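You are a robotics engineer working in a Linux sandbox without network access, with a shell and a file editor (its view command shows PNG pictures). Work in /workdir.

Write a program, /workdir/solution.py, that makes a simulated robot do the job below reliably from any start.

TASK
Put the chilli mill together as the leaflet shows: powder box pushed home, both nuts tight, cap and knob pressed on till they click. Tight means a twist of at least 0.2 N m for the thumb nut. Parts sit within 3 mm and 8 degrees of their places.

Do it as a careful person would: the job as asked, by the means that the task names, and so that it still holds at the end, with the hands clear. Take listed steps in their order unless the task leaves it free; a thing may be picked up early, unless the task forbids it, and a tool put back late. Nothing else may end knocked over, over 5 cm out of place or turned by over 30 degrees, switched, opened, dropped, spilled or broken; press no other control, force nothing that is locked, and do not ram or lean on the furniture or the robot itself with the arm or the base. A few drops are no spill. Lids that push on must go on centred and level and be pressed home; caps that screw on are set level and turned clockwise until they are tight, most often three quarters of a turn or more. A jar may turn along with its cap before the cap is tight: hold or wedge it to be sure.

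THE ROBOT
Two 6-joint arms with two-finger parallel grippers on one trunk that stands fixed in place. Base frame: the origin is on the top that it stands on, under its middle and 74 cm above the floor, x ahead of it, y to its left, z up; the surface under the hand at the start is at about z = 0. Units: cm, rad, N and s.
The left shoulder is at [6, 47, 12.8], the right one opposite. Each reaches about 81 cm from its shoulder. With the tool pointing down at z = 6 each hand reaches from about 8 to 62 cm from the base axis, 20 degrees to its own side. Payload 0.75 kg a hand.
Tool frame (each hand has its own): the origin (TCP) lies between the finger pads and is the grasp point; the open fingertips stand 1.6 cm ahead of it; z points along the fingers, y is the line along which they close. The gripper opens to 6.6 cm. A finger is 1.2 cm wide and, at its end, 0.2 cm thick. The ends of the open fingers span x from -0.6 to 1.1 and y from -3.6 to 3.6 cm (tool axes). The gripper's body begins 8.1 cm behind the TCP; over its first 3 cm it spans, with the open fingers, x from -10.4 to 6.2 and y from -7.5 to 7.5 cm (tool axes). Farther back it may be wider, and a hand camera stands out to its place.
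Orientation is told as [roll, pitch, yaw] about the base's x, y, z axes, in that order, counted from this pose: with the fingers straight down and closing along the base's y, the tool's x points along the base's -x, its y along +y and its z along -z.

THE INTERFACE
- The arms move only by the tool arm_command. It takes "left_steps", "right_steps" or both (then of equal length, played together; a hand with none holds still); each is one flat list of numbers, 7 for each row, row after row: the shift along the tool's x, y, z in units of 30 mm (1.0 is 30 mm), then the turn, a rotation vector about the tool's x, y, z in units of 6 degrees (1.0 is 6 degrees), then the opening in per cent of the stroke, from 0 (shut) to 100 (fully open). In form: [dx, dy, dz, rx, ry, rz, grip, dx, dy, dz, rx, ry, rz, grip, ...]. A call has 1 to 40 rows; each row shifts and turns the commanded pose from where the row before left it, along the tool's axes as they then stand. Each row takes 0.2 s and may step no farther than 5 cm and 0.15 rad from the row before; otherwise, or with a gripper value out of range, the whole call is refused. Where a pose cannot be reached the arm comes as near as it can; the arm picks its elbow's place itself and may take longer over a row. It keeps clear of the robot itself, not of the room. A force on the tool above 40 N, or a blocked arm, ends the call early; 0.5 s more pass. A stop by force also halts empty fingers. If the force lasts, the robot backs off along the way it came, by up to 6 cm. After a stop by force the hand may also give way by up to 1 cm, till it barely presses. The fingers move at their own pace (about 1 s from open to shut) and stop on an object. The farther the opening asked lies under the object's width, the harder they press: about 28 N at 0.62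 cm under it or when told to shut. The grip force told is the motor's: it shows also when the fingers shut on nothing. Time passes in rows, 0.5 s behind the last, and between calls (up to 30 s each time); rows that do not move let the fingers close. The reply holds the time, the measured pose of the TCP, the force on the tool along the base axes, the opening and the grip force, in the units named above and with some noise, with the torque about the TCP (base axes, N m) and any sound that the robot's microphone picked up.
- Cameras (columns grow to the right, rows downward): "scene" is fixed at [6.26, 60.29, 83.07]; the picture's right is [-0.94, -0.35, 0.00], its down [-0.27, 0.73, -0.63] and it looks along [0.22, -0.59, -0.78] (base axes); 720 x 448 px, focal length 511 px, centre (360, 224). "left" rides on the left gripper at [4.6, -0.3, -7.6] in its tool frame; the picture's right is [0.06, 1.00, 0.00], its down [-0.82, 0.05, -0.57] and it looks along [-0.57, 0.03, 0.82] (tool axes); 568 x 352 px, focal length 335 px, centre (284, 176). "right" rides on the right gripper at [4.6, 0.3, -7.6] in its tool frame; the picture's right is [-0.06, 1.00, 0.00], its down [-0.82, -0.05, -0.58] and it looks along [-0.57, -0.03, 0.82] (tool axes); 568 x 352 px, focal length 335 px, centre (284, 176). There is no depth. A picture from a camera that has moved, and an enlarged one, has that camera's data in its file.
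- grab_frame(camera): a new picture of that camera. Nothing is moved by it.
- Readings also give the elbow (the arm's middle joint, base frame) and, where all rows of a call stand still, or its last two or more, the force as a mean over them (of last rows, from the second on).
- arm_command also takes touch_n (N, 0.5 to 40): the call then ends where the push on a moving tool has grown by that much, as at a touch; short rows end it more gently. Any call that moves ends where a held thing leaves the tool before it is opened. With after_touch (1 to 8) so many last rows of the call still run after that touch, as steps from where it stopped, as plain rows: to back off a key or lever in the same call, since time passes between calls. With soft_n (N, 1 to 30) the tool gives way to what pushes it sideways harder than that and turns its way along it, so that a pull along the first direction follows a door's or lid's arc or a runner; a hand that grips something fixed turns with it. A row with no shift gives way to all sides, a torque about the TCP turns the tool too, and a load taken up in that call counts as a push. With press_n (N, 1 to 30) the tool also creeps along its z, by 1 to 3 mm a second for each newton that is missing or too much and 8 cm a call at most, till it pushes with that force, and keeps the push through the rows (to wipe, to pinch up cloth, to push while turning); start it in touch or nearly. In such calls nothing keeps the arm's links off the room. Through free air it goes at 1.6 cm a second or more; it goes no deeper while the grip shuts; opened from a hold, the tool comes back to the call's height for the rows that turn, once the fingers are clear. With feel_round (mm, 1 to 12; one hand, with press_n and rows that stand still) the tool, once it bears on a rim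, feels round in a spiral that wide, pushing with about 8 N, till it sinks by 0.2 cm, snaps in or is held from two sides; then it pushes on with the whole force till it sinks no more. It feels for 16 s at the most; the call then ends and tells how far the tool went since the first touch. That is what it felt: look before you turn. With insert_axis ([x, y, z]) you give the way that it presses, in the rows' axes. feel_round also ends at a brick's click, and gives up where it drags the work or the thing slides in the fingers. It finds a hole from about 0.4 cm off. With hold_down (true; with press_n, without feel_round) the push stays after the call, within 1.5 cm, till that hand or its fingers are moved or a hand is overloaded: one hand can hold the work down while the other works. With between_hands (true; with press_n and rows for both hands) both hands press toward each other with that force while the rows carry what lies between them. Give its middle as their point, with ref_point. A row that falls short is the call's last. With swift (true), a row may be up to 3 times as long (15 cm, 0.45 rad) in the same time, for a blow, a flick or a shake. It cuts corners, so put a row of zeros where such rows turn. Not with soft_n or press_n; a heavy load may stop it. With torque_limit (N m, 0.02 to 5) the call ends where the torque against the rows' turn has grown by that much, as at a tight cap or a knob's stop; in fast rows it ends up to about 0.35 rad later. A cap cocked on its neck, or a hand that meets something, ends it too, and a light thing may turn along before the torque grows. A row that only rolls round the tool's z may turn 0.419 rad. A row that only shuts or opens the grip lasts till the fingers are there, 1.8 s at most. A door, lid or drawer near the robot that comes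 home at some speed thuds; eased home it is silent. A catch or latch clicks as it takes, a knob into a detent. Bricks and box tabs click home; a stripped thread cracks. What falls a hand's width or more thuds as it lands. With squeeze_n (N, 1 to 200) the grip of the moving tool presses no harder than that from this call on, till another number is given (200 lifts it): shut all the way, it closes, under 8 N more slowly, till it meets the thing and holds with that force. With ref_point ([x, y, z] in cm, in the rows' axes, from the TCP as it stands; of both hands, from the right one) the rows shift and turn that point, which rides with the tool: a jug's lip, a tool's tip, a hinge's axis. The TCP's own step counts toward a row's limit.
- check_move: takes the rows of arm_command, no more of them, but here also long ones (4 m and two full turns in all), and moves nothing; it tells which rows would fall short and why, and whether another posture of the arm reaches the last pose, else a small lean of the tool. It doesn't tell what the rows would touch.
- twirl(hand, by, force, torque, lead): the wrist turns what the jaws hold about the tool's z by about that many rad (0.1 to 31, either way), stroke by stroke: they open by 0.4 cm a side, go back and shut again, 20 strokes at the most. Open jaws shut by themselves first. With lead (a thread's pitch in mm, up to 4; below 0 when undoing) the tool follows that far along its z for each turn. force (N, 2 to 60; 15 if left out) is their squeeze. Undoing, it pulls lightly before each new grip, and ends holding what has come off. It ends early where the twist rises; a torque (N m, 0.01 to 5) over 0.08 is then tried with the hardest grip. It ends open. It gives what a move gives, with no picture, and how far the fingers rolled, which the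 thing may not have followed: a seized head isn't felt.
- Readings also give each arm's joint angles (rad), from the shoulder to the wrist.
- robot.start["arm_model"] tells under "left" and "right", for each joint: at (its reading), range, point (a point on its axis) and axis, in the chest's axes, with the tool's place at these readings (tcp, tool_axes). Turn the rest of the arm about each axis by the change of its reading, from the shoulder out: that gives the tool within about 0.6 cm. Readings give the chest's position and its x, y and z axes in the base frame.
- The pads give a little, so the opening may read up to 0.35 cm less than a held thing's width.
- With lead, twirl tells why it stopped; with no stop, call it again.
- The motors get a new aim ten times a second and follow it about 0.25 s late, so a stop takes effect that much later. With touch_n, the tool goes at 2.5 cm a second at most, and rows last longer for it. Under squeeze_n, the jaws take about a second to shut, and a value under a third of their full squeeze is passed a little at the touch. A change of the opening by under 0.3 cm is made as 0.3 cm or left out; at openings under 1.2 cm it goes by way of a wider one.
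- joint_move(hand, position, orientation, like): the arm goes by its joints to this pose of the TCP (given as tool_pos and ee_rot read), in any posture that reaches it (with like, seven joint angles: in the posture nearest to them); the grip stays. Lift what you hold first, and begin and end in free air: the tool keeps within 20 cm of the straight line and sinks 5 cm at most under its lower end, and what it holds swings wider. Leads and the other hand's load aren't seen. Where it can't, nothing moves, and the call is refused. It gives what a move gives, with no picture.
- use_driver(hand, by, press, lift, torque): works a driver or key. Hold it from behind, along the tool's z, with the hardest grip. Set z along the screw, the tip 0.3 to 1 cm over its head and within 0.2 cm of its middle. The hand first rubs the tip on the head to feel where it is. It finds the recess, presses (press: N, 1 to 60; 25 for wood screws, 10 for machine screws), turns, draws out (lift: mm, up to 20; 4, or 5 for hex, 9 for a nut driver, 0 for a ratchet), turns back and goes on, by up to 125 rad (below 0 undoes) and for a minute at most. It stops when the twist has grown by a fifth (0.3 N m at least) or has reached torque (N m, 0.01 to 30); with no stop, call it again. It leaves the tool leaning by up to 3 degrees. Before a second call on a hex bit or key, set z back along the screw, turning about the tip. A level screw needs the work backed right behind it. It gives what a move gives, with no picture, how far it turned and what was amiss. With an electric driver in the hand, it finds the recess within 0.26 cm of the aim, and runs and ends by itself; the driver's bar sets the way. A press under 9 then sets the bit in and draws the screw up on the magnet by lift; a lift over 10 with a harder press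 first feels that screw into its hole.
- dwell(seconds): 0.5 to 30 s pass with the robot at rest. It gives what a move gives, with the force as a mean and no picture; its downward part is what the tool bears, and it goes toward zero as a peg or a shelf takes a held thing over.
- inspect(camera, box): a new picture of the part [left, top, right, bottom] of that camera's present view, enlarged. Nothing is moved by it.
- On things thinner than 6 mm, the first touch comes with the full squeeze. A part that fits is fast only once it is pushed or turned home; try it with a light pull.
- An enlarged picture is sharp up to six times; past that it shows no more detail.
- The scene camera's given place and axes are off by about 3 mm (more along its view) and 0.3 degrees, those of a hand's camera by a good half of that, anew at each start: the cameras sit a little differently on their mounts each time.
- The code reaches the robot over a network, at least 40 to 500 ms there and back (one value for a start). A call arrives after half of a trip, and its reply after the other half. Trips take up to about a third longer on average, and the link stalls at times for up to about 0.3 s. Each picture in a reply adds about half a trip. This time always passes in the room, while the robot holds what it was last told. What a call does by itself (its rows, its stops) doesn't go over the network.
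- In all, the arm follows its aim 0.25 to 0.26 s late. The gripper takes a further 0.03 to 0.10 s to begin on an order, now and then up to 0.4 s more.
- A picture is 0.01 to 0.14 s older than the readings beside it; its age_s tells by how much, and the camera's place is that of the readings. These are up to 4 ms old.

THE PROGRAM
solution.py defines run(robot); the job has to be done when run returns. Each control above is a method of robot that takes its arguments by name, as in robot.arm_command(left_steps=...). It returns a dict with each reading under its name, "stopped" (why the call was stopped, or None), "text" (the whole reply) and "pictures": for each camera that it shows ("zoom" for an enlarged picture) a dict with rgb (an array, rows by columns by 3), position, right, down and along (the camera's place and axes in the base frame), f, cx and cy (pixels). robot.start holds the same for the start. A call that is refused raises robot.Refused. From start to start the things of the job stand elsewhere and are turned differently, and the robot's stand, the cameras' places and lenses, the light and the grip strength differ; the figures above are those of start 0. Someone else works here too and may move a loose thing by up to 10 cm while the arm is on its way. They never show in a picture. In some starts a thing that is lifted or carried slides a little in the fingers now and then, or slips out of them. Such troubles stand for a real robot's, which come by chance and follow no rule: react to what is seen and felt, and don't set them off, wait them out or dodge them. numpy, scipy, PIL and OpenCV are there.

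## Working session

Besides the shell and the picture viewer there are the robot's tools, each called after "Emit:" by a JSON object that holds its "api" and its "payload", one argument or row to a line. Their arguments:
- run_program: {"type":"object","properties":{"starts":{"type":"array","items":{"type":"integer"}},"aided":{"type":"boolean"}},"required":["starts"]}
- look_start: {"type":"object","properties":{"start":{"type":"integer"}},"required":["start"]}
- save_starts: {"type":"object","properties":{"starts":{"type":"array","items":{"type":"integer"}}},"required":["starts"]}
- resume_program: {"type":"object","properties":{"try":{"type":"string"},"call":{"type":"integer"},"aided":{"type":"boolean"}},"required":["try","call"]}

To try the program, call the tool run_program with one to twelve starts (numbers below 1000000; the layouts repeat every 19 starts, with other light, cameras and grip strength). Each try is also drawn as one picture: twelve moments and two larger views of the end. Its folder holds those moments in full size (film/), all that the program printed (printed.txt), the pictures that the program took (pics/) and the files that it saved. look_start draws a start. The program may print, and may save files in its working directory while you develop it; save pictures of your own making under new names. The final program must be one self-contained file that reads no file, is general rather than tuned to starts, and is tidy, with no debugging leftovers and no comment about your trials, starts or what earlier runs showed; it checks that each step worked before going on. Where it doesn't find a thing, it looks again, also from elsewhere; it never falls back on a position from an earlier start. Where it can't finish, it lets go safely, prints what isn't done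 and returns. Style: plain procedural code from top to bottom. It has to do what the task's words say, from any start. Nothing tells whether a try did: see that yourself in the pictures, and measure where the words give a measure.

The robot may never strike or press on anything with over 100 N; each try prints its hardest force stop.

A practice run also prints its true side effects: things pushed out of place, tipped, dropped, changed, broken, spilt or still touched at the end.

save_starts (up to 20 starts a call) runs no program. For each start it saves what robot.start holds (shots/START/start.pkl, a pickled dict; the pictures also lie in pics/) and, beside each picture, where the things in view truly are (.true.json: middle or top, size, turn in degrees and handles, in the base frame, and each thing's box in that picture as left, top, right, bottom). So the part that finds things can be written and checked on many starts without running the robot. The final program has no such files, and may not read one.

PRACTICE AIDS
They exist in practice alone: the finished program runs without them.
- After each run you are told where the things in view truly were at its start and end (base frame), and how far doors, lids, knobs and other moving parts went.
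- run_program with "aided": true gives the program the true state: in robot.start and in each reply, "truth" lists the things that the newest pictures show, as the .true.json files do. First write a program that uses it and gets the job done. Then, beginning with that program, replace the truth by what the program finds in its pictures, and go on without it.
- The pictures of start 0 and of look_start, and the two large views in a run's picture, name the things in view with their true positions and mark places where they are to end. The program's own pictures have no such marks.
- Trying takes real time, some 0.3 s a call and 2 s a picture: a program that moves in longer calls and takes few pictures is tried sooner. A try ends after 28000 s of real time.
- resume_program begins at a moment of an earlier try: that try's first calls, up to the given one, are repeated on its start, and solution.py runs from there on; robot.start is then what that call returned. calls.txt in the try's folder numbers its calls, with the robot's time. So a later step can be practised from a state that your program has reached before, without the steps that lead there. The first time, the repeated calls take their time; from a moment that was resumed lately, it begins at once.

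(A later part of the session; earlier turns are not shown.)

```bash
cd /workdir; cat src/30_vision.py
```

```text
# ---------------------------------------------------------------- fitting shapes to pictures

def make_view(picture, camera):
    """A picture prepared for fitting; `camera` is its true pose as far as it is known."""
    rgb = cv2.GaussianBlur(picture["rgb"].astype(np.float32), (0, 0), 0.8)
    log = np.log(rgb + 14.0)
    red, green, blue = log[..., 0], log[..., 1], log[..., 2]
    tones = np.dstack([(red + green + blue) / 3, 1.3 * (red - green), green - blue])
    grain = np.median(np.abs(tones[2:] - tones[:-2]).reshape(-1, 3), axis=0)
    return {"rgb": picture["rgb"], "tones": tones, "camera": camera, "f": picture["f"],
            "centre": np.array([picture["cx"], picture["cy"]]),
            "scale": (0.012 + 2.0 * grain).astype(np.float32),
            "covered": np.zeros(rgb.shape[:2], np.uint8), "maps": {}}


def project(view, points):
    seen = carry(inverse(view["camera"]), points)
    return view["centre"] + view["f"] * seen[..., :2] / np.maximum(seen[..., 2:], 0.5)


def rays(view, pixels):
    flat = (np.asarray(pixels, float) - view["centre"]) / view["f"]
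    return unit(np.concatenate([flat, np.ones(flat.shape[:-1] + (1,))], -1) @ view["camera"][:3, :3].T)


def on_level(view, pixels, height):
    eye, ray = view["camera"][:3, 3], rays(view, pixels)
    return eye + ray * (height - eye[2]) / np.minimum(ray[..., 2:], -0.02)


def sample(image, pixels):
    at = (pixels - 0.5).astype(np.float32)
    return cv2.remap(image, at[..., 0], at[..., 1], cv2.INTER_LINEAR, borderMode=cv2.BORDER_REPLICATE)


def in_sight(view, pixels, margin=3):
    height, width = view["covered"].shape
    inside = np.all((pixels > margin) & (pixels < [width - margin, height - margin]), axis=-1)
    at = np.clip(pixels, 0, [width - 1, height - 1]).astype(int)
    return inside & (view["covered"][at[..., 1], at[..., 0]] == 0)


def first_hit(solids, origin, directions):
    """For each ray from `origin`: how far it gets, and the index of the solid that stops it."""
    far = np.full(len(directions), np.inf)
    which = np.full(len(directions), -1)
    with np.errstate(all="ignore"):
        for index, solid in enumerate(solids):
            eye, ways = carry(inverse(solid["place"]), origin), directions @ solid["place"][:3, :3]
            if "corners" in solid:
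                a, b = (solid["corners"][0] - eye) / ways, (solid["corners"][1] - eye) / ways
                enter, leave = np.minimum(a, b).max(1), np.maximum(a, b).min(1)
                reach = np.where((leave > enter) & (enter > 0), enter, np.inf)
            elif len(solid["profile"]) > 1:
                (r0, z0), (r1, z1) = solid["profile"][:-1].T[:, :, None], solid["profile"][1:].T[:, :, None]
                t = (z0 - eye[2]) / ways[:, 2]
                radius = np.hypot(eye[0] + t * ways[:, 0], eye[1] + t * ways[:, 1])
                flat = (z0 == z1) & (t > 0) & (radius > np.minimum(r0, r1)) & (radius < np.maximum(r0, r1))
                reach = np.where(flat, t, np.inf).min(0)
                slope = (r1 - r0) / (z1 - z0)
                here, growth = r0 + slope * (eye[2] - z0), slope * ways[:, 2]
                a = ways[:, 0] ** 2 + ways[:, 1] ** 2 - growth ** 2
                b = ways[:, :2] @ eye[:2] - here * growth
                root = np.sqrt(b * b - a * (eye[:2] @ eye[:2] - here ** 2))
                for t in ((-b - root) / a, (-b + root) / a):
                    z = eye[2] + t * ways[:, 2]
                    wall = (t > 0) & (z > np.minimum(z0, z1)) & (z < np.maximum(z0, z1))
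                    reach = np.minimum(reach, np.where(wall, t, np.inf).min(0))
            else:
                continue
            which = np.where(reach < far, index, which)
            far = np.minimum(far, reach)
    return far, which


def edges_of(solid, eye, step):
    """Points on a solid's sharp edges and on its outline as seen from `eye`, with their tangents."""
    points, tangents = [np.zeros((0, 3))], [np.zeros((0, 3))]
    eye = carry(inverse(solid["place"]), eye)

    def line(a, b):
        count = max(1, int(round(np.linalg.norm(b - a) / step)))
        points.append(a + (np.arange(count)[:, None] + 0.5) / count * (b - a))
        tangents.append(np.tile(unit(b - a), (count, 1)))

    if "corners" in solid:
        corners = solid["corners"]
        for axis in range(3):
            for u, v in ((0, 0), (0, 1), (1, 0), (1, 1)):
                pick = np.roll([0, u, v], axis)
                a = corners[pick, [0, 1, 2]]
                b = a.copy()
                b[axis] = corners[1, axis]
                if solid["foot"] or axis == 2 or pick[2] == 1:
                    line(a, b)
    else:
        for radius, z in solid["profile"][solid["rims"]]:
            angles = np.linspace(0, 2 * np.pi, max(12, int(2 * np.pi * radius / step)), endpoint=False)
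            out = np.stack([np.cos(angles), np.sin(angles), 0 * angles], 1)
            points.append(radius * out + z * UP)
            tangents.append(np.cross(UP, out))
        distance, bearing = np.hypot(eye[0], eye[1]) + 1e-9, np.arctan2(eye[1], eye[0])
        curve = solid.get("curve", solid["profile"])
        low, high = curve[:-1], curve[1:]
        rise = np.maximum(high[:, 1] - low[:, 1], 1e-9)
        cosine = (low[:, 0] + (high[:, 0] - low[:, 0]) / rise * (eye[2] - low[:, 1])) / distance
        shown = (rise > 1e-6) & (np.abs(cosine) < 1)
        for side in (-1, 1):
            angles = bearing + side * np.arccos(cosine[shown])
            out = np.stack([np.cos(angles), np.sin(angles), 0 * angles], 1)
            ends = [end[shown, :1] * out + end[shown, 1:] * UP for end in (low, high)]
            if "curve" in solid:
                way = np.cumsum(np.linalg.norm(np.diff(ends[0], axis=0, prepend=ends[0][:1]), axis=1))
                spaced = np.unique(way // step, return_index=True)[1]
                points.append(ends[0][spaced])
                tangents.append(unit(np.cross(np.cross(np.cross(UP, out), ends[1] - ends[0]), ends[0] - eye))[spaced])
            else:
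                for a, b in zip(*ends):
                    line(a, b)
    return carry(solid["place"], np.vstack(points)), np.vstack(tangents) @ solid["place"][:3, :3].T


def visible_edges(view, shape, pose, others=(), gap=6.0, framed=True):
    """The shape's edge points that the view should show, some `gap` pixels apart."""
    eye = view["camera"][:3, 3]
    near = carry(inverse(pose), eye)
    points, tangents, weights = [], [], []
    for solid in shape:
        if solid["weight"] > 0:
            p, t = edges_of(solid, near, gap * np.linalg.norm(near - carry(solid["place"], solid["middle"])) / view["f"])
            points.append(p)
            tangents.append(t)
            weights.append(np.full(len(p), solid["weight"]))
    points, tangents, weights = carry(pose, np.vstack(points)), np.vstack(tangents) @ pose[:3, :3].T, np.concatenate(weights)
    pixels = project(view, points)
    along = project(view, points + 0.01 * tangents) - pixels
    distance = np.linalg.norm(points - eye, axis=1)
    weights = weights * np.clip(np.linalg.norm(along, axis=1) * distance / (0.01 * view["f"]), 0, 1)
    keep = (in_sight(view, pixels) | (not framed)) & ((points - eye) @ view["camera"][:3, 2] > 2.0)
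    points, pixels, distance, weights = points[keep], pixels[keep], distance[keep], weights[keep]
    normals = unit(along[keep])[:, ::-1] * [1, -1]
    sides = [rays(view, pixels + side * normals) for side in (-1.2, 1.2)]
    far, which = zip(*[first_hit(shape, near, way @ pose[:3, :3]) for way in sides])
    keep = np.maximum(*far) > distance - 0.15 - 5 * distance / view["f"]
    for other, place in others:
        for way in sides:
            keep &= first_hit(other, carry(inverse(place), eye), way @ place[:3, :3])[0] > distance - 0.3
    tints = np.array([solid["tint"] for solid in shape] + [STEEL], float)
    contrast = tints[which[1]] - tints[which[0]]
    weights = weights * np.where((which[0] == which[1]) & np.isclose(far[0], far[1], atol=0.5), 0.6, 1.0)
    return {"points": points[keep], "pixels": pixels[keep], "normals": normals[keep],
            "weights": weights[keep], "contrast": contrast[keep]}


def pixel_motion(view, points, origin):
    """How each point's pixel moves with a twist about `origin`."""
    axes = view["camera"][:3, :3]
    seen = (points - view["camera"][:3, 3]) @ axes
    by_shift = (axes.T[None, :2] - (seen[:, :2] / seen[:, 2:])[:, :, None] * axes[:, 2]) * (view["f"] / seen[:, 2])[:, None, None]
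    return np.concatenate([by_shift, np.cross((points - origin)[:, None], by_shift)], 2)


def edge_maps(view, blur):
    """Edge strength for eight directions, and each tone's slope, both widened by `blur` pixels."""
    if blur not in view["maps"]:
        shrink = max(1, blur // 2)
        tones = view["tones"] / view["scale"]
        tones = cv2.resize(tones, None, fx=1 / min(shrink, 2), fy=1 / min(shrink, 2), interpolation=cv2.INTER_AREA)
        gx, gy = cv2.Sobel(tones, -1, 1, 0, scale=0.25), cv2.Sobel(tones, -1, 0, 1, scale=0.25)
        xx, xy, yy = (gx * gx).sum(2), (gx * gy).sum(2), (gy * gy).sum(2)
        free = cv2.resize(view["covered"], xx.shape[::-1], interpolation=cv2.INTER_NEAREST) == 0
        size = (view["covered"].shape[1] // shrink, view["covered"].shape[0] // shrink)
        strength = []
        for angle in np.arange(8) * np.pi / 8:
            c, s = float(np.cos(angle)), float(np.sin(angle))
            power = np.maximum((c * c - 3 * s * s) * xx + 8 * c * s * xy + (s * s - 3 * c * c) * yy, 0)
            layer = cv2.resize(free * power / (power + 6), size, interpolation=cv2.INTER_AREA)
            layer = cv2.GaussianBlur(layer, (0, 0), 0.6 * blur / shrink)
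            strength.append((layer - cv2.GaussianBlur(layer, (0, 0), 2.5 * blur / shrink + 2)) * (0.8 + 0.4 * blur))
        soft = cv2.GaussianBlur(cv2.resize(view["tones"], size, interpolation=cv2.INTER_AREA), (0, 0), 0.7 * blur / shrink)
        slopes = [cv2.Sobel(soft, -1, dx, 1 - dx, scale=0.3 * blur / shrink) for dx in (1, 0)]
        view["maps"][blur] = (np.array(strength), slopes, shrink)
    return view["maps"][blur]


def match(view, edges, pixels, blur):
    """How well the edges fit the picture if they lie at `pixels` (one row per trial)."""
    strength, slopes, shrink = edge_maps(view, blur)
    column = np.clip((pixels[..., 0] / shrink).astype(int), 0, strength.shape[2] - 1)
    row = np.clip((pixels[..., 1] / shrink).astype(int), 0, strength.shape[1] - 1)
    normals = edges["normals"]
    direction = np.round(np.arctan2(normals[:, 1], normals[:, 0]) * 8 / np.pi).astype(int) % 8
    score = np.minimum(strength[direction, row, column], 1.0)
    for tone in range(3):
        told = np.flatnonzero(edges["contrast"][:, tone])
        at = row[:, told], column[:, told], tone
        step = slopes[0][at] * normals[told, 0] + slopes[1][at] * normals[told, 1]
        score[:, told] += np.clip(step / edges["contrast"][told, tone], -0.5, 1.0)
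    return np.where(in_sight(view, pixels), score, 0.15) @ edges["weights"] / (edges["weights"].sum() + 1e-9)


def search(views, shape, pose, doubt, others):
    """The best pose within the doubt, by drawing ever narrower clouds of trials."""
    random = np.random.default_rng(0)
    guess, cloud, precision = pose, doubt, np.linalg.inv(doubt)
    for stage in range(9):
        if stage % 3 == 0:
            shown = [(view, visible_edges(view, shape, pose, others(view), gap=9.0)) for view in views]
            shown = [(view, {key: value[::len(value) // 220 + 1] for key, value in edges.items()}, pose)
                     for view, edges in shown if len(edges["points"]) >= 8]
        twists = random.normal(size=(2500 if stage == 0 else 700, 6)) @ np.linalg.cholesky(cloud).T * 1.2
        away = twists + twist_between(guess, pose)
        score, widest = -0.006 * np.einsum("ni,ij,nj->n", away, precision, away), 0.0
        for view, edges, then in shown:
            points = carry(pose @ inverse(then), edges["points"])
            motion = pixel_motion(view, points, pose[:3, 3])
            sway = np.sqrt(np.einsum("nij,jk,nik->", motion, cloud, motion) / len(motion))
            moved = pose[:3, 3] + twists[:, None, :3] + (points - pose[:3, 3]) @ turn(twists[:, 3:]).transpose(0, 2, 1)
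            score += match(view, edges, project(view, moved), 8 if sway > 22 else 4 if sway > 7 else 2) / len(shown)
            widest = max(widest, sway)
        if widest < 1.2:
            break
        best = twists[np.argsort(-score)[:20]]
        share = np.linspace(2, 0.2, 20)[:, None] / 22
        mean = (share * best).sum(0)
        cloud = 0.9 * (best - mean).T @ (share * (best - mean)) + 0.08 * cloud
        pose = twisted(pose, mean)
    return pose


def snap(view, edges, reach):
    """For each edge point: how far along its normal the picture's edge lies, and how clear it is."""
    offsets = np.arange(-reach - 1.5, reach + 1.6, 0.5)
    normals = edges["normals"]
    lines = edges["pixels"][:, None] + offsets[:, None] * normals[:, None]
    across = normals[:, None, ::-1] * [1, -1]
    profile = sum(sample(view["tones"], lines + side * across) for side in (-2.0, 0.0, 2.0)) / 3
    step = (profile[:, 4:] - profile[:, :-4]) / view["scale"]
    size = np.linalg.norm(step, axis=2)
    offsets = offsets[2:-2]
    agrees = np.einsum("nkt,nt->nk", step, unit(edges["contrast"])) / (size + 1e-6)
    clear = size ** 2 / (size ** 2 + 5.0) * np.where(agrees < -0.3, 0.3, 1.0)
    peak = (size[:, 1:-1] >= size[:, 2:]) & (size[:, 1:-1] > size[:, :-2])
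    merit = peak * (clear * (1 + 0.1 * np.log1p(size)) * np.exp(-0.8 * (offsets / reach) ** 2))[:, 1:-1]
    each, best = np.arange(len(size)), merit.argmax(1) + 1
    a, b, c = size[each, best - 1], size[each, best], size[each, best + 1]
    return offsets[best] + 0.25 * (a - c) / np.minimum(a - 2 * b + c, -1e-6), clear[each, best] * (merit.max(1) > 0)


def fit(views, shape, guess, doubt, others=lambda view: ()):
    """Fit a shape's pose to the edges in the views; tells the pose, its doubt and the share of edges found."""
    pose = search(views, shape, guess, doubt, others)
    precision = np.linalg.inv(doubt)
    for reach in (5, 4, 3, 2, 2):
        rows, misses, clear, weights = [], [], [], []
        for view in views:
            edges = visible_edges(view, shape, pose, others(view))
            if len(edges["points"]):
                miss, seen = snap(view, edges, reach)
                rows.append(np.einsum("ni,nij->nj", edges["normals"], pixel_motion(view, edges["points"], pose[:3, 3])))
                misses.append(miss)
                clear.append(seen)
                weights.append(edges["weights"])
        if sum(len(miss) for miss in misses) < 8:
            return {"pose": guess, "doubt": doubt, "share": 0.0, "count": 0}
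        rows, misses, clear, weights = np.vstack(rows), np.concatenate(misses), np.concatenate(clear), np.concatenate(weights)
        twist = np.zeros(6)
        for _ in range(4):
            trust = weights * clear / (1 + ((misses - rows @ twist) / (0.3 * reach)) ** 2) ** 2
            normal = rows.T @ (trust[:, None] * rows) + precision
            twist = np.linalg.solve(normal, rows.T @ (trust * misses) - precision @ twist_between(guess, pose))
        pose = twisted(pose, twist)
    found = weights * clear * (np.abs(misses - rows @ twist) < 1.0)
    return {"pose": pose, "doubt": np.linalg.inv(normal), "share": found.sum() / weights.sum(), "count": found.sum()}


def painted(view, paint):
    """The pixels whose tones, counted from the tray's, lie within the paint's bounds."""
    tones = view["tones"] - view["white"]
    return np.all((tones > paint[0]) & (tones < paint[1]), axis=2) & (view["covered"] == 0)


def scan(view, shape, paint, stance, yaws, allowed, count):
    """The likeliest poses of a shape, turned from its stance by one of the yaws, wherever it is allowed."""
    outline = carry(stance, np.vstack([edges_of(solid, 30 * np.ones(3), 0.5)[0] for solid in shape]))
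    middle, size = (outline.min(0) + outline.max(0)) / 2, np.ptp(outline[:, :2], axis=0).min()
    across = size * view["f"] / (view["camera"][2, 3] - middle[2])
    blur = 8 if across > 75 else 4 if across > 26 else 2
    height, width = view["covered"].shape
    pixels = np.mgrid[4:width:blur, 4:height:blur].reshape(2, -1).T
    share = cv2.blur(painted(view, paint).astype(np.float32), (int(across) + 1,) * 2)[pixels[:, 1], pixels[:, 0]]
    spots = on_level(view, pixels, middle[2])
    keep = allowed(spots) & (share > 0.3 * paint[2])
    spots, cells = spots[keep], (pixels[keep] // 120) @ [1, 10]
    trials = []
    for cell in np.unique(cells):
        here = spots[cells == cell]
        centre = np.median(here, axis=0)
        for yaw in yaws:
            pose = frame(centre, yaw=yaw) @ frame(-middle) @ stance
            edges = visible_edges(view, shape, pose, gap=blur + 2.0, framed=False)
            edges = {key: value[::len(edges["points"]) // 90 + 1] for key, value in edges.items()}
            score = match(view, edges, project(view, edges["points"] + (here - centre)[:, None]), blur)
            trials += [(score[at], here[at], yaw, shifted(pose, here[at] - centre)) for at in np.argsort(-score)[:30]]
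    best = []
    for trial in sorted(trials, key=lambda trial: -trial[0]):
        if len(best) < count and all(np.linalg.norm(trial[1] - kept[1]) > size / 2 or abs(wrap(trial[2] - kept[2])) > 0.6
                                     for kept in best):
            best.append(trial)
    return [trial[3] for trial in best]


def paint_share(view, shape, paint, pose):
    """How much of the shape's face in the view has its paint, as a share of what it should."""
    outline = visible_edges(view, shape, pose, framed=False)["pixels"]
    if not len(outline):
        return 0.0
    pixels = np.stack(np.meshgrid(*np.linspace(outline.min(0), outline.max(0), 32).T), -1).reshape(-1, 2)
    pixels = pixels[in_sight(view, pixels)]
    inside = first_hit(shape, carry(inverse(pose), view["camera"][:3, 3]), rays(view, pixels) @ pose[:3, :3])[1] >= 0
    column, row = pixels[inside].astype(int).T
    return min(1.0, painted(view, paint)[row, column].sum() / (paint[2] * inside.sum() + 1))


def likeness(view, shape, pose, others=()):
    edges = visible_edges(view, shape, pose, others, gap=3.0, framed=False)
    return match(view, edges, edges["pixels"][None], 2)[0] if len(edges["points"]) else 0.0
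```

```bash
cd /workdir; cat src/50_calib.py src/60_finding.py
```

```text
# ---------------------------------------------------------------- calibration

# The readings are off by an offset in each joint and in each hand camera's mount. A Kalman filter learns these,
# together with the mill's place (x, y, yaw), from every picture in which the mill is fitted.
SLOTS = {"left": 0, "right": 12, "mill": 24}


def start_calibration():
    arm = [0.02, 0.015, 0.015, 0.035, 0.035, 0.055] + [0.18] * 3 + [0.004] * 3
    state["mean"] = np.zeros(27)
    state["doubt"] = np.diag(np.array(arm * 2 + [10.0, 10.0, 1.0]) ** 2)


def joint_offsets(hand):
    return state["mean"][SLOTS[hand]:][:6]


def mill_place():
    x, y, yaw = state["mean"][SLOTS["mill"]:]
    return frame((x, y, 0), yaw=yaw)


def set_mill_place(pose, shift, angle):
    span = slice(SLOTS["mill"], None)
    state["mean"][span] = pose[0, 3], pose[1, 3], yaw_of(pose)
    state["doubt"][span, :] = state["doubt"][:, span] = 0
    state["doubt"][span, span] = np.diag([shift, shift, angle]) ** 2


def camera_in_tool(view):
    return twisted(view["mount"], state["mean"][SLOTS[view["hand"]] + 6:][:6])


def aim_view(view):
    """Set the view's camera by the present calibration; tells how it moves with the calibration's numbers."""
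    hand = view["hand"]
    pose, motion = forward(hand, view["joints"] + joint_offsets(hand))
    view.update(tool=pose, camera=pose @ camera_in_tool(view))
    rows = np.zeros((6, len(state["mean"])))
    rows[:, SLOTS[hand]:][:, :6] = lever(view["camera"][:3, 3] - pose[:3, 3]) @ motion
    rows[:, SLOTS[hand] + 6:][:, :6] = np.kron(np.eye(2), pose[:3, :3])
    return rows


def seeming_motion(view):
    """How the mill's seeming pose in the view depends on the calibration, and the doubt that is left beyond that."""
    reach = lever(mill_place()[:3, 3] - view["camera"][:3, 3])
    rows = -reach @ aim_view(view)
    rows[:, SLOTS["mill"]:] = np.eye(6)[:, [0, 1, 5]]
    return rows, reach @ spread(0.08, 0.004) @ reach.T


def learn(view, found):
    """Fold one fitted pose of the mill into the calibration, and tell that pose anew."""
    in_camera = inverse(view["camera"]) @ found["pose"]
    before = state["mean"].copy()
    for _ in range(3):
        rows, noise = seeming_motion(view)
        miss = twist_between(mill_place(), view["camera"] @ in_camera) + rows @ (state["mean"] - before)
        gain = state["doubt"] @ rows.T @ np.linalg.inv(rows @ state["doubt"] @ rows.T + noise + 2 * found["doubt"])
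        state["mean"] = before + gain @ miss
    state["doubt"] = state["doubt"] - gain @ rows @ state["doubt"]
    state["doubt"] = (state["doubt"] + state["doubt"].T) / 2
    aim_view(view)
    return view["camera"] @ in_camera


def look(hand, at=None, zoom=1.0):
    """A new view from a hand's camera, enlarged round the point `at` if asked."""
    if zoom > 1:
        whole = state["arms"][hand]["whole view"]
        whole["camera"] = tool(hand) @ camera_in_tool(whole)
        half = whole["centre"] / zoom
        middle = np.clip(project(whole, at), half, 2 * whole["centre"] - half)
        box = [float(value) for value in np.r_[middle - half, middle + half]]
        return hand_view(hand, state["robot"].inspect(camera=hand, box=box)["pictures"]["zoom"])
    return hand_view(hand, state["robot"].grab_frame(camera=hand)["pictures"][hand])


def hand_view(hand, picture):
    """A hand camera's picture prepared for fitting, with the fingers blanked out."""
    arm = state["arms"][hand]
    told = frame(picture["position"], square_up(np.stack([picture[key] for key in ("right", "down", "along")], 1)))
    view = make_view(picture, told)
    read = forward(hand, arm["joints"])[0]
    arm.setdefault("whole view", {"hand": hand, "mount": inverse(read) @ told, "f": view["f"], "centre": view["centre"]})
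    mount = arm["whole view"]["mount"]

    # The picture's place is newer than the last reading, but differs from it by a steady shift that is learned here.
    rows = np.hstack([read[:3, :3], np.eye(3)])
    arm["sums"] = arm.get("sums", 0) + rows.T @ np.c_[rows, told[:3, 3] - read[:3, 3]]
    place, shift = np.split(np.linalg.solve(arm["sums"][:, :6] + np.diag([0, 0, 0, 0.1, 0.1, 0.1]), arm["sums"][:, 6]), 2)
    arm["joints"] = solve(hand, shifted(told, -shift) @ inverse(frame(place, mount[:3, :3])), arm["joints"])

    view.update(hand=hand, mount=mount, joints=arm["joints"], white=arm["white"])
    aim_view(view)
    for side in (-1, 1):
        edge = side * (arm["width"] / 2 - 0.15)
        outline = [(1.15, edge, 1.55), (-0.25, edge, 1.5), (-1.6, edge, -4.8), (-1.6, edge + 12 * side, -4.8),
                   (-0.5, edge + 12 * side, 0.4)]
        cv2.fillPoly(view["covered"], [project(view, carry(view["tool"], outline)).round().astype(np.int32)], 1)
    return view


# ---------------------------------------------------------------- finding things

SIDE = {"left": 1, "right": -1}
HIGH = 24.0                                 # at this height the empty fingers clear everything on the table

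# How each thing is sought: the height of its foot, the yaws to try, and the least rating that counts as found.
SOUGHT = {
    "mill": (0.0, np.arange(18) * np.pi / 18, 1.1),
    "tray": (0.0, np.radians(np.arange(-12, 13, 4)), 1.3),
    "box": (TRAY_FLOOR, np.arange(24) * np.pi / 12, 1.0),
    "stand": (TRAY_FLOOR + 0.4, np.arange(6) * np.pi / 12, 1.6),
    "ring": (TRAY_FLOOR, [0], 1.0),
    "hopper": (TRAY_FLOOR, [0], 1.0),
    "bar": (1.2, np.arange(18) * np.pi / 18, 1.35),
    "nut": (TRAY_FLOOR, [0], 1.4),
    "spacer": (TRAY_FLOOR, [0], 1.0),
    "crank": (0.9, np.arange(24) * np.pi / 12, 1.1),
    "cap": (TRAY_FLOOR, [0], 0.5),
    "knob": (TRAY_FLOOR, [0], 1.8),
}


def kind_of(name):
    return name.split()[-1]


def on_bench(points):
    """Where loose things may lie: within reach, and short of the leaflet with its pictures of them."""
    x, y = points[..., 0], np.abs(points[..., 1])
    return (x > 4) & (y < 60) & (x < np.where(y > 24, 60, 50))


def clear_of_mill(points):
    return on_bench(points) & (np.abs(carry(inverse(mill_place()), points)[..., :2]) > (7.5, 6.5)).any(-1)


def park(hand):
    travel(hand, hand_pose((20, SIDE[hand] * 33, 27), 0.0), HIGH, opening=STROKE)


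def lookout(hand, x, y):
    """Look down on the table round a point, from high up."""
    pose = hand_pose((x - 12, y, 30), 0.0)
    while posture(hand, pose) is None:
        shoulder = state["arms"][hand]["shoulder"]
        away = np.linalg.norm(pose[:2, 3] - shoulder[:2])
        pose = shifted(pose, np.sign(30 - away) * heading(bearing_from(hand, pose[:3, 3])))
        pose = hand_pose(pose[:3, 3], np.arctan2(y - pose[1, 3], x - pose[0, 3]))
    travel(hand, pose, HIGH, opening=STROKE)
    return look(hand)


def learn_white(view):
    """Take the camera's colour cast from the tray that fills most of this view."""
    pixels = np.argwhere(view["covered"][::4, ::4] == 0)[:, ::-1] * 4
    spots = on_level(view, pixels, TRAY_FLOOR)
    column, row = pixels[(spots[:, 0] < 45) & (np.abs(np.abs(spots[:, 1]) - 28) < 17)].T
    tones = view["tones"][row, column]
    view["white"] = np.median(tones[tones[:, 0] > np.percentile(tones[:, 0], 90) - 0.35], axis=0)
    state["arms"][view["hand"]]["white"] = view["white"]


def rating(view, kind, found, others=()):
    shape = SHAPES[kind]
    return (likeness(view, shape, found["pose"], others) + found["share"]) * paint_share(view, shape, PAINTS[kind], found["pose"])


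def pose_doubt(kind, shift, height, tilt=0.012):
    tilt = max(tilt, {"crank": 0.18, "bar": 0.03}.get(kind, 0.0))
    return spread((shift, shift, height), (tilt, tilt, 0.1 if len(SOUGHT[kind][1]) > 1 else 0.001))


def spot(view, kind, allowed=clear_of_mill, height=0.3, tilt=0.012):
    """The pose of the best thing of this kind in the view, or None."""
    level, yaws, best = SOUGHT[kind]
    pose = None
    for guess in scan(view, SHAPES[kind], PAINTS[kind], frame(level * UP), yaws, allowed, 4):
        found = fit([view], SHAPES[kind], guess, pose_doubt(kind, 0.4 + height / 2, height, tilt))
        if rating(view, kind, found) > best:
            best, pose = rating(view, kind, found), found["pose"]
    return pose


def hand_shape(width):
    steps = ((0.9, 0.8, -0.5, 1.5), (1.3, 2.2, -3.0, -0.5), (1.8, 4.0, -8.1, -3.0))
    return [block((-10.4, -7.5, -16), (6.2, 7.5, -8.1), BLACK)] + [
        block((-wide, side * width / 2, back), (wide + 0.2, side * (width / 2 + thick), front), BLACK)
        for wide, thick, back, front in steps for side in (-1, 1)]


def built(but=None):
    """The mill with the parts that are on it, as one shape."""
    return SHAPES["mill"] + [solid for name, seat in state["fitted"].items() if name != but
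                             for solid in placed(SHAPES[kind_of(name)], seat)]


def in_the_way(view, but=None):
    """What may hide something in this view: the other hand, and the parts that are held."""
    hand = other(view["hand"])
    solids = [(hand_shape(state["arms"][hand]["width"]), tool(hand))]
    for holder, arm in state["arms"].items():
        if arm["held"] and arm["held"]["name"] != but:
            solids.append((SHAPES[kind_of(arm["held"]["name"])], tool(holder) @ arm["held"]["pose"]))
    return solids


def fit_mill(view, slack=0.0):
    """Fit the mill near where it is taken to be; tells too how far off that is, in standard deviations."""
    rows, noise = seeming_motion(view)
    doubt = rows @ state["doubt"] @ rows.T + 2 * noise
    found = fit([view], built(), mill_place(), doubt + spread((slack, slack, 0), (0, 0, slack / 10)), in_the_way)
    miss = twist_between(mill_place(), found["pose"])
    return dict(found, surprise=np.sqrt(miss @ np.linalg.solve(doubt + 2 * found["doubt"], miss)))


def sight_mill(view, learning=True):
    """The mill's pose as this view shows it, or None. It is sought farther off if it isn't where it was."""
    known = mill_place()
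    for slack in (0.4, 1.8, None):
        if slack is None:
            pose = spot(view, "mill", on_bench, 1.0, 0.04)
            if pose is None:
                return None
            set_mill_place(pose @ frame(yaw=np.pi * (abs(wrap(yaw_of(pose) - yaw_of(known))) > np.pi / 2)), 1.0, 0.05)
        found = fit_mill(view, slack or 0.4)
        if found["share"] > 0.5 and found["count"] > 20:
            if found["surprise"] > 3:
                set_mill_place(mill_place(), 0.7 + (slack or 0), 0.1)
            return learn(view, found) if learning or found["surprise"] > 3 else found["pose"]
    set_mill_place(known, 1.0, 0.05)
    return None


def view_mill(hand, yaw):
    """Look at the mill with the camera facing about that way; tells the view and the mill's pose in it."""
    centre = mill_place()[:3, 3]
    inward = -heading(bearing_from(hand, centre))
    for lean, back, nearer in [(lean, back, nearer) for nearer in range(0, 16, 3) for lean, back in ((0, 7), (0.25, 11), (0.45, 16))]:
        pose = hand_pose(centre + (24 - 6 * lean) * UP - back * heading(yaw) + nearer * inward, yaw, lean)
        if posture(hand, pose) is not None and pose[0, 3] > 9:
            travel(hand, pose, HIGH)
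            view = look(hand)
            return view, sight_mill(view)
    return None, None


def label_shows(view, mill):
    """Whether the face at the mill's -y bears the light label; None if the view doesn't show that face."""
    across, up = np.meshgrid(np.linspace(-1, 1, 16), np.linspace(0, 1, 4))
    lightness = []
    for x, z, percentile in ((3.2 * across, 5.6 + up, 70), (4.2 * np.sign(across) + 1.8 * across, 3 + 3 * up, 50)):
        points = carry(mill, np.dstack([x, 0 * x + FACE_Y, z]).reshape(-1, 3))
        pixels = project(view, points)
        seen = in_sight(view, pixels)
        if unit(points.mean(0) - view["camera"][:3, 3]) @ mill[:3, 1] < 0.3 or seen.mean() < 0.35:
            return None
        lightness.append(np.percentile(sample(view["tones"], pixels[None, seen])[0, :, 0], percentile))
    return bool(lightness[0] - lightness[1] > 0.47)


def study_mill(hand):
    """Find the mill, calibrate this hand on it from several sides, and tell its front from its back if they show."""
    for x, y in ((32, 3 * SIDE[hand]), (36, -6 * SIDE[hand]), (22, 0), (32, 12 * SIDE[hand]), (44, 0)):
        if sight_mill(lookout(hand, x, y)) is not None:
            break
    else:
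        raise Trouble("the mill was not found")
    toward = bearing_from(hand, mill_place()[:3, 3]) + 0.5 * SIDE[hand]
    square = toward + np.clip(wrap(yaw_of(mill_place()) + np.pi / 2 - toward, np.pi), -1.0, 1.0)
    for yaw in (square, square + (0.9 if square < toward else -0.9)):
        view, mill = view_mill(hand, yaw)
        for half_turn in (0, np.pi) if mill is not None else ():
            label = label_shows(view, mill @ frame(yaw=half_turn))
            if label is not None and "front known" not in state:
                state["mean"][-1] += half_turn + np.pi * (not label)
                state["front known"] = True


def study_tray(hand):
    """Find the hand's tray and keep a view that is centred on it."""
    for x, y in ((33, mill_place()[1, 3] + 29 * SIDE[hand]), (33, 22 * SIDE[hand]), (33, 36 * SIDE[hand])):
        view = lookout(hand, x, y)
        tray = spot(view, "tray", lambda points: SIDE[hand] * points[:, 1] > 8)
        if tray is not None:
            state["things"][hand + " tray"] = tray
            return
    raise Trouble("the %s tray was not found" % hand)


def survey():
    for hand in HANDS:
        hand_view(hand, state["robot"].start["pictures"][hand])
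    set_mill_place(frame((32, 0, 0)), 0.1, 0.01)
    for hand in HANDS[::-1]:
        learn_white(lookout(hand, 32, 32 * SIDE[hand]))
    for hand in HANDS:
        study_mill(hand)
        study_tray(hand)
    if "front known" not in state:
        raise Trouble("the mill's front was not told from its back")


def watch(hand, point, yaw, distance, leans=(0.0, 0.2, 0.4, 0.6)):
    """Aim the hand's camera at a point from that far off, facing `yaw`, with the first lean that is within reach."""
    for lean in leans:
        pose = hand_pose(point, yaw, lean) @ frame((0.47 * distance - 4.6, 0, 7.6 - 0.88 * distance))
        if posture(hand, pose) is not None:
            travel(hand, pose, HIGH, opening=STROKE)
            return True
    return False


def search_for(hand, kind):
    """Look over the hand's side of the table for a part, first round its tray; tells the view and the part's pose."""
    x, y = state["things"][hand + " tray"][:2, 3]
    for dx, dy in ((1, 0), (8, -9), (8, 9), (-9, -9), (-9, 9), (16, 0), (0, -20), (0, 20), (-16, 0)):
        view = lookout(hand, x + dx, np.clip(y + dy * SIDE[hand], -52, 52))
        pose = spot(view, kind)
        if pose is not None:
            return view, pose
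    raise Trouble("the %s was not found" % kind)
```

```bash
cd /workdir; cat src/65_mill.py src/70_taking.py src/75_fitting.py src/80_steps.py
```

```text
# ---------------------------------------------------------------- bringing the mill within reach of both hands

WORK_YAW = np.radians(170)                  # the front faces the left arm and the posts stand abreast of the right one


def room_for_mill(mill):
    """The least gap between the mill's foot and a tray."""
    along = np.linspace(-1, 1, 15)
    outline = np.vstack([np.c_[7.5 * along, 0 * along + 6.5 * side, 0 * along] for side in (-1, 1)])
    return min((np.abs(carry(inverse(state["things"][hand + " tray"]) @ mill, outline)[:, :2]) - (14, 15.5)).max(1).min()
               for hand in HANDS)


def workplace():
    def cost(mill):
        left, right = (np.linalg.norm((mill[:3, 3] - state["arms"][hand]["shoulder"])[:2]) for hand in HANDS)
        return max(left, right + 1) + 0.4 * abs(mill[0, 3] - 19.5) + 5 * max(0, 1.2 - room_for_mill(mill))

    return min((frame((x, y, 0), yaw=WORK_YAW) for x in np.arange(18, 21.1, 0.5) for y in np.arange(-10, 10, 0.25)), key=cost)


def legs(mill, goal):
    """The mill's way to the goal in short legs. It turns midway between the trays, where it has room."""
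    middle = np.mean([state["things"][hand + " tray"][1, 3] for hand in HANDS])
    poses = []
    while len(poses) < 30:
        spin = wrap(yaw_of(goal) - yaw_of(mill))
        shift = (goal[:3, 3] if abs(spin) < 0.35 else np.array([22.0, middle, 0])) - mill[:3, 3]
        if abs(spin) < 0.1 and np.all(np.abs(shift[:2]) < (1.0, 0.6)):
            break
        mill = frame(mill[:3, 3] + np.clip(shift, (-2.5, -1.5, 0), (2.5, 1.5, 0)), yaw=yaw_of(mill) + np.clip(spin, -0.28, 0.28))
        poses.append(mill)
    return poses


def legs_within_reach(hand, grip, poses):
    """How many of the mill's poses the hand can follow in this grip, and the longest stretch among them."""
    last, longest = None, 0.0
    for count, mill in enumerate(poses):
        joints = posture(hand, mill @ grip)
        if joints is None or abs(joints[5]) > 2.6 or last is not None and abs(joints[5] - last[5]) > 1:
            return count, -longest
        last, longest = joints, max(longest, stretch(hand, mill @ grip))
    return len(poses), -longest


def take_mill(goal):
    """Pinch the top plate between its outer edge and its hole, with the hand that can take it farthest."""
    way = [mill_place()] + legs(mill_place(), goal)
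    grips = [(hand, hand_pose((0, side * 3.95, 8.7), yaw) @ frame((-0.2, 0, 0)))
             for hand in HANDS for side in (-1, 1) for yaw in (0, np.pi)]
    hand, grip = max(grips, key=lambda choice: legs_within_reach(*choice, way))
    if legs_within_reach(hand, grip, way)[0] < 2:
        raise Trouble("the mill is out of reach")
    if np.linalg.norm(tool(other(hand))[:2, 3] - mill_place()[:2, 3]) < 24:
        park(other(hand))
    travel(hand, within_reach(hand, shifted(mill_place() @ grip, 10 * UP)), HIGH - 3, opening=STROKE)
    mill = sight_mill(look(hand))
    if mill is None or np.linalg.norm(mill[:2, 3] - way[0][:2, 3]) > 1.5:
        return None
    slide(hand, shifted(mill @ grip, 3.5 * UP), opening=5.2)
    mill = sight_mill(look(hand))
    if mill is None:
        return None
    creep(hand, shifted(mill @ grip, 1.6 * UP), gaps=(0.8, 0.0), within=0.1)
    slide(hand, mill @ grip, step=0.5, allow=0, touch_n=8)
    if 3.2 < set_fingers(hand, 0, squeeze_n=200) < 5.0:
        return hand
    let_go(hand, 5.2, 10 * UP)
    return None


def drag_mill(hand, goal):
    """Lead the pinched mill leg by leg, looking after each, for as long as the hand can follow."""
    height = tool(hand)[2, 3]
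    for _ in range(24):
        mill, start = mill_place(), tool(hand)
        way = legs(mill, goal)
        grip = inverse(mill) @ start
        if not way or legs_within_reach(hand, grip, [mill, way[0]])[0] < 2:
            return
        reply = follow(hand, line(start, shifted(way[0] @ grip, 0.3 * (height - start[2, 3]) * UP), 1.0), rest=1)
        set_mill_place(tool(hand) @ inverse(grip), 0.7, 0.07)
        mill = sight_mill(look(hand), learning=False)
        if mill is None:
            return
        set_mill_place(mill, 0.7, 0.07)
        if reply["stopped"] or state["arms"][hand]["width"] < 3.0:
            return


def place_mill():
    goal = workplace()
    for _ in range(7):
        miss = twist_between(mill_place(), goal)
        if abs(miss[0]) < 1.6 and abs(miss[1]) < 1.0 and abs(miss[5]) < 0.14:
            return
        hand = take_mill(goal)
        if hand:
            drag_mill(hand, goal)
            let_go(hand, 5.2, 10 * UP)
            set_mill_place(mill_place(), 0.7, 0.07)
        if not hand or sight_mill(look(hand)) is None:
            hand = min(HANDS, key=lambda hand: np.linalg.norm(tool(hand)[:2, 3] - mill_place()[:2, 3]))
            study_mill(hand)
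    raise Trouble("the mill could not be brought within reach of both hands")


# ---------------------------------------------------------------- taking parts

ALL_ROUND = np.arange(16) * np.pi / 8
ACROSS = (0.0, np.pi)                       # facing along the posts, square to the view of the hand that watches
PAD = frame((-0.2, 0, 0))                   # the pads' middle lies a little to the side of the TCP


def upright_grips(height, yaws=ALL_ROUND):
    return [hand_pose((0, 0, height), yaw) @ PAD for yaw in yaws]


# For each part: the hand that fits it, the tool's possible poses on it, its width there, the ways that the tool
# may face at the mill, and the height over its seat at which it is brought in.
PARTS = {
    "box": {"hand": "left", "grips": [hand_pose((-1.9 * np.cos(yaw), -3.7, 3.0), yaw) for yaw in ACROSS], "width": 1.0},
    "spindle": {"hand": "left", "grips": upright_grips(9.6, ALL_ROUND[::4]), "width": 0.9, "facings": ACROSS, "over": 4.2},
    "ring": {"hand": "left", "grips": [hand_pose((0, 0, 2.6), yaw, 0.7) @ frame((-0.1, 0, -0.1)) for yaw in ALL_ROUND],
             "width": 4.2, "facings": (np.pi / 2,), "over": 13.3},
    "hopper": {"hand": "left", "width": 0.25, "facings": (0.0,), "over": 12.3,
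               "grips": [frame(yaw=yaw) @ frame((0, -4.15, 4.8), turn([0.27, 0, 0]) @ FINGERS_DOWN) @ PAD for yaw in ALL_ROUND]},
    "bar": {"hand": "right", "grips": upright_grips(1.1, ACROSS), "width": 2.4, "facings": ACROSS, "over": 6.7},
    "nut": {"hand": "right", "grips": [hand_pose((0, 0, 1.9), yaw) for yaw in ALL_ROUND], "width": 2.6,
            "facings": ACROSS, "over": 2.8},
    "spacer": {"hand": "right", "grips": upright_grips(1.9), "width": 1.9, "facings": ACROSS, "over": 6.0},
    "crank": {"hand": "right", "grips": upright_grips(1.7, ACROSS), "width": 2.0, "facings": ACROSS, "over": 4.0},
    "cap": {"hand": "right", "grips": upright_grips(1.8), "width": 1.8, "facings": ACROSS, "over": 2.5},
    "knob": {"hand": "right", "grips": upright_grips(2.9), "width": 2.65, "facings": ACROSS, "over": 4.0},
}


def along(pose, distance):
    return pose @ frame((0, 0, distance))


def held_pose(hand):
    return tool(hand) @ state["arms"][hand]["held"]["pose"]


def tool_for(hand, pose):
    """Where the tool has to be for the held part to have this pose."""
    return pose @ inverse(state["arms"][hand]["held"]["pose"])


def sought_as(name):
    return "stand" if name == "spindle" else kind_of(name)


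def strain(hand, poses):
    """How awkward it is for the arm to take up these poses."""
    cost = 0.0
    for pose in poses:
        joints = posture(hand, pose)
        if joints is None:
            return np.inf
        cost += max(0, stretch(hand, pose) - 54) ** 2 / 10 + 0.3 * joints[3] ** 2 + 0.1 * joints[5] ** 2
    return cost


def surface(shape, pose):
    return carry(pose, np.vstack([edges_of(solid, eye, 0.6)[0] for solid in shape for eye in ((90, 0, 0), (0, 90, 0))]))


def neighbours(hand, name, view, pose):
    """Points on what stands round a part: the mill, the tray's rim and the other loose parts in the view."""
    points = [surface(built(), mill_place()), surface(SHAPES["tray"], state["things"][hand + " tray"])]
    loose = {sought_as(part) for part in SEATS if part not in state["fitted"] and part != name
             and PARTS[kind_of(part)]["hand"] == hand}
    for kind in sorted(loose):
        near = spot(view, kind, lambda spots: np.abs(np.linalg.norm((spots - pose[:3, 3])[:, :2], axis=1) - 9) < 7)
        if near is not None:
            points.append(surface(SHAPES[kind], near))
    return np.vstack(points)


def crowding(pose, opening, points):
    """How badly the hand at this pose comes too near the points."""
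    points = carry(inverse(pose), points)
    gap = min(np.maximum(solid["corners"].min(0) - points, points - solid["corners"].max(0)).max(1).min()
              for solid in hand_shape(opening))
    return 10 * max(0, 1.0 - gap) ** 2


def seats_for(name, grip):
    """The turns of the part's seat at which the tool, in this grip, faces as it may."""
    facings = PARTS[kind_of(name)].get("facings")
    return [frame(SEATS[name][:3, 3], yaw=yaw - facing(grip)) for yaw in facings] if facings else [SEATS[name]]


def best_grip(hand, name, pose, points):
    """The grip and the turn of the seat that suit the arm best, both where the part lies and at the mill."""
    part, choices = PARTS[kind_of(name)], []
    for grip in part["grips"]:
        here = strain(hand, [pose @ grip, shifted(pose @ grip, 3 * UP)])
        here += crowding(pose @ grip, part["width"] + 1.6, points) + crowding(along(pose @ grip, -3.5), STROKE, points)
        for seat in seats_for(name, grip):
            there = mill_place() @ seat @ grip
            choices.append((here + strain(hand, [there, shifted(there, part.get("over", 2) * UP)]), grip, seat))
    cost, grip, seat = min(choices, key=lambda choice: choice[0])
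    if cost == np.inf:
        raise Trouble("the %s lies out of reach" % name)
    return grip, seat


def seen_at(view, kind, guess, shift, height):
    """The part's pose if the view shows it near the guess, else None."""
    found = fit([view], SHAPES[kind], guess, pose_doubt(kind, shift, height))
    return found["pose"] if rating(view, kind, found) > 0.8 * SOUGHT[kind][2] else None


def holds(hand, name):
    return -0.4 < state["arms"][hand]["width"] - PARTS[kind_of(name)]["width"] < 0.25


def grasp(hand, name, pose, grip):
    """Close in on a part by sight and shut the fingers on it; tells whether it is in the hand."""
    kind, opening = sought_as(name), PARTS[kind_of(name)]["width"] + 1.6
    travel(hand, within_reach(hand, along(pose @ grip, -7)), HIGH - 4, opening=STROKE)
    pose = seen_at(look(hand), kind, pose, 0.6, 0.3)
    if pose is None:
        return False
    slide(hand, along(pose @ grip, -3.5))
    pose = seen_at(look(hand), kind, pose, 0.25, 0.25)
    if pose is None:
        return False
    set_fingers(hand, opening)
    creep(hand, pose @ grip, way=(pose @ grip)[:3, 2], gaps=(2.2, 1.3, 0.6, 0.25, 0.0))
    set_fingers(hand, 0, squeeze_n=200)
    if holds(hand, name):
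        state["arms"][hand]["held"] = {"name": name, "pose": inverse(grip)}
        slide(hand, within_reach(hand, shifted(tool(hand), 3.5 * UP)), step=0.9)
        if holds(hand, name):
            return True
    let_go(hand, opening, -5 * tool(hand)[:3, 2])
    return False


def take(hand, name):
    """Find a part and pick it up; tells its seat, turned to suit the grip."""
    for _ in range(5):
        view, pose = search_for(hand, sought_as(name))
        grip, seat = best_grip(hand, name, pose, neighbours(hand, name, view, pose))
        if grasp(hand, name, pose, grip):
            return seat
    raise Trouble("the %s could not be picked up" % name)


# ---------------------------------------------------------------- bringing a held part to its seat

def watch_mill(hand, point):
    """Set this hand's camera on a point of the mill, from its own side, while the other hand works there."""
    state["watched"] = np.array(point, float)
    yaw = yaw_of(mill_place()) + SIDE[hand] * np.pi / 2
    leans = (0.3, 0.4, 0.5) if point[2] < 8 else (0.6, 0.5, 0.7, 0.4)
    if not any(watch(hand, carry(mill_place(), point), yaw + swing, 31, leans) for swing in (0, 0.3, -0.3)):
        raise Trouble("the %s hand cannot watch the mill" % hand)
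    set_mill_place(mill_place(), 0.5, 0.03)
    if sight_mill(look(hand)) is None:
        raise Trouble("the mill is not to be seen")


def anchor(view):
    """Set the view's camera so that it shows the mill just where that is taken to be, if it shows enough of it."""
    found = fit_mill(view)
    if found["share"] < 0.45 or found["count"] < 25:
        return False
    view["camera"] = mill_place() @ inverse(found["pose"]) @ view["camera"]
    return True


def both_views(hand):
    """An enlarged view from the other hand, which watches, and this hand's own: those that show the mill."""
    watched = look(other(hand), carry(mill_place(), state["watched"]), 1.8)
    sight_mill(watched, learning=False)
    return [view for view in (watched, look(hand)) if anchor(view)]


def measure(views, name, guess, doubt):
    return fit(views, SHAPES[kind_of(name)], guess, doubt, lambda view: in_the_way(view, name) + [(built(name), mill_place())])


def grip_doubt(hand, slip):
    """The doubt of the held part's pose: a little all round, and `slip` in the plane of the finger pads."""
    motion = lever(held_pose(hand)[:3, 3] - tool(hand)[:3, 3]) @ np.kron(np.eye(2), tool(hand)[:3, :3])
    return spread(0.12, 0.006) + motion @ spread((slip, 0, slip), (slip / 8, slip / 4, slip / 12)) @ motion.T


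def gauge(hand):
    """Measure how the held part lies toward the mill; tells whether it was seen in the hand."""
    held, views = state["arms"][hand]["held"], both_views(hand)
    firm, slipped = (measure(views, held["name"], held_pose(hand), grip_doubt(hand, slip)) for slip in (0.04, 0.4))
    found = slipped if slipped["share"] > firm["share"] + 0.08 else firm
    if found["share"] > 0.4:
        held["pose"] = inverse(tool(hand)) @ found["pose"]
    return found["share"] > 0.4


def above(hand, seat, height):
    """The tool's pose that holds the part that high over its seat."""
    return tool_for(hand, shifted(mill_place() @ seat, height * UP))


def height_over(hand, seat):
    return held_pose(hand)[2, 3] - seat[2, 3]


def bring(hand, name, seat):
    """Carry the held part in from the hand's own side, to hang over its seat."""
    hover = above(hand, seat, PARTS[kind_of(name)]["over"])
    travel(hand, shifted(hover, -8 * SIDE[hand] * mill_place()[:3, 1]), hover[2, 3])
    slide(hand, hover, step=2.0)
    view = look(hand)
    found = fit_mill(view)
    if found["share"] > 0.55 and found["count"] > 25:
        learn(view, found)


def foot(hand):
    return state["arms"][hand]["held"]["pose"][:3, 3]


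def sink(hand, seat, height, step=0.35, give=0.015):
    """Creep down till the held part is that high over its seat, keeping its foot over the seat."""
    count = max(1, int(np.ceil((height_over(hand, seat) - height) / step)))
    creep(hand, above(hand, seat, height), foot(hand), gaps=step * np.arange(count)[::-1], within=0.3, give=give)


def enter(hand, seat, mouth, wide=0.25, swing=0.0):
    """Lower the held part into a fit that begins `mouth` over its seat.

    On the rim it is rubbed round lightly, in circles of up to `wide`, and turned to and fro by up to `swing`."""
    sink(hand, seat, mouth + 0.15, give=0.04)
    nudge(hand, [above(hand, seat, mouth - depth) for depth in (0.1, 0.4)], foot(hand), give=0.03, rest=1)
    for share in (0.0, 0.3, 0.55, 0.8, 1.0):
        height = height_over(hand, seat)
        if height < mouth - 0.22:
            return True
        ring = [shifted(seat, share * wide * heading(angle)) @ frame(yaw=share * swing * np.sin(angle))
                for angle in np.linspace(0, 2 * np.pi, 14 if share else 0)]
        poses = [above(hand, place, height - (0.1 if share else 0.25)) for place in ring + [seat]]
        nudge(hand, poses, foot(hand), RUBBING if share else FINE, 0.06, rest=1)
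    return height_over(hand, seat) < mouth - 0.22


def lower(hand, seat, height):
    """Go straight down from where the fit has taken the part, till it is that high over its seat."""
    goal = shifted(tool(hand), (height - height_over(hand, seat)) * UP)
    nudge(hand, line(tool(hand), goal, 0.4), foot(hand))
    nudge(hand, [goal], foot(hand), give=0.03, rest=1)


def seated(hand, name, seat):
    """Look whether the part lies at its seat, and note where it is."""
    found = measure(both_views(hand), name, mill_place() @ seat, spread(0.2, 0.025))
    pose = inverse(mill_place()) @ found["pose"]
    state["fitted"][name] = pose
    return found["share"] > 0.4 and np.linalg.norm(pose[:3, 3] - seat[:3, 3]) < 0.25 and tilt_of(pose) < 0.08


# ---------------------------------------------------------------- the steps of the leaflet

ROLL_END = 2.7                              # how far the last joint turns either way in a stroke


def tighten(hand):
    """Turn the nut on in small steps with the hardest grip; tells whether the twist came well over 0.2 N m."""
    twists = [0.0]
    while len(twists) < 11 and twists[-1] < 0.36:
        twists.append(roll(hand, 0.04, 0, squeeze_n=200)[hand + "_moment"][2])
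    return np.sort(twists)[-2:].mean() > 0.29


def centre_on(hand, nut, height):
    """Set the open hand's axis on the nut, by sight; tells where the nut is, or None."""
    nut = seen_at(look(hand), "nut", nut, 0.4, 0.15)
    if nut is not None:
        creep(hand, hand_pose((*nut[:2, 3], height), facing(tool(hand))), gaps=(0.0,), within=0.12, give=0.025)
    return nut


def screw_down(hand, seat):
    """Run the nut down its stud in long strokes of the wrist, and tighten it; tells whether it came tight."""
    arm = state["arms"][hand]
    nut, height = frame(held_pose(hand)[:3, 3]), tool(hand)[2, 3] - height_over(hand, seat) + 0.55
    arm["held"], stiff = None, False
    for stroke in range(14):
        roll(hand, (0 if stiff else -ROLL_END) - arm["joints"][5], 3.9)
        nut = centre_on(hand, nut, height)
        if nut is None or stiff and tighten(hand):
            return nut is not None
        reply = roll(hand, ROLL_END - arm["joints"][5], 0, squeeze_n=14, torque_limit=0.12)
        stiff = "torque" in str(reply["stopped"]) or reply[hand + "_moment"][2] > 0.14 or stroke > 8
    return False
```

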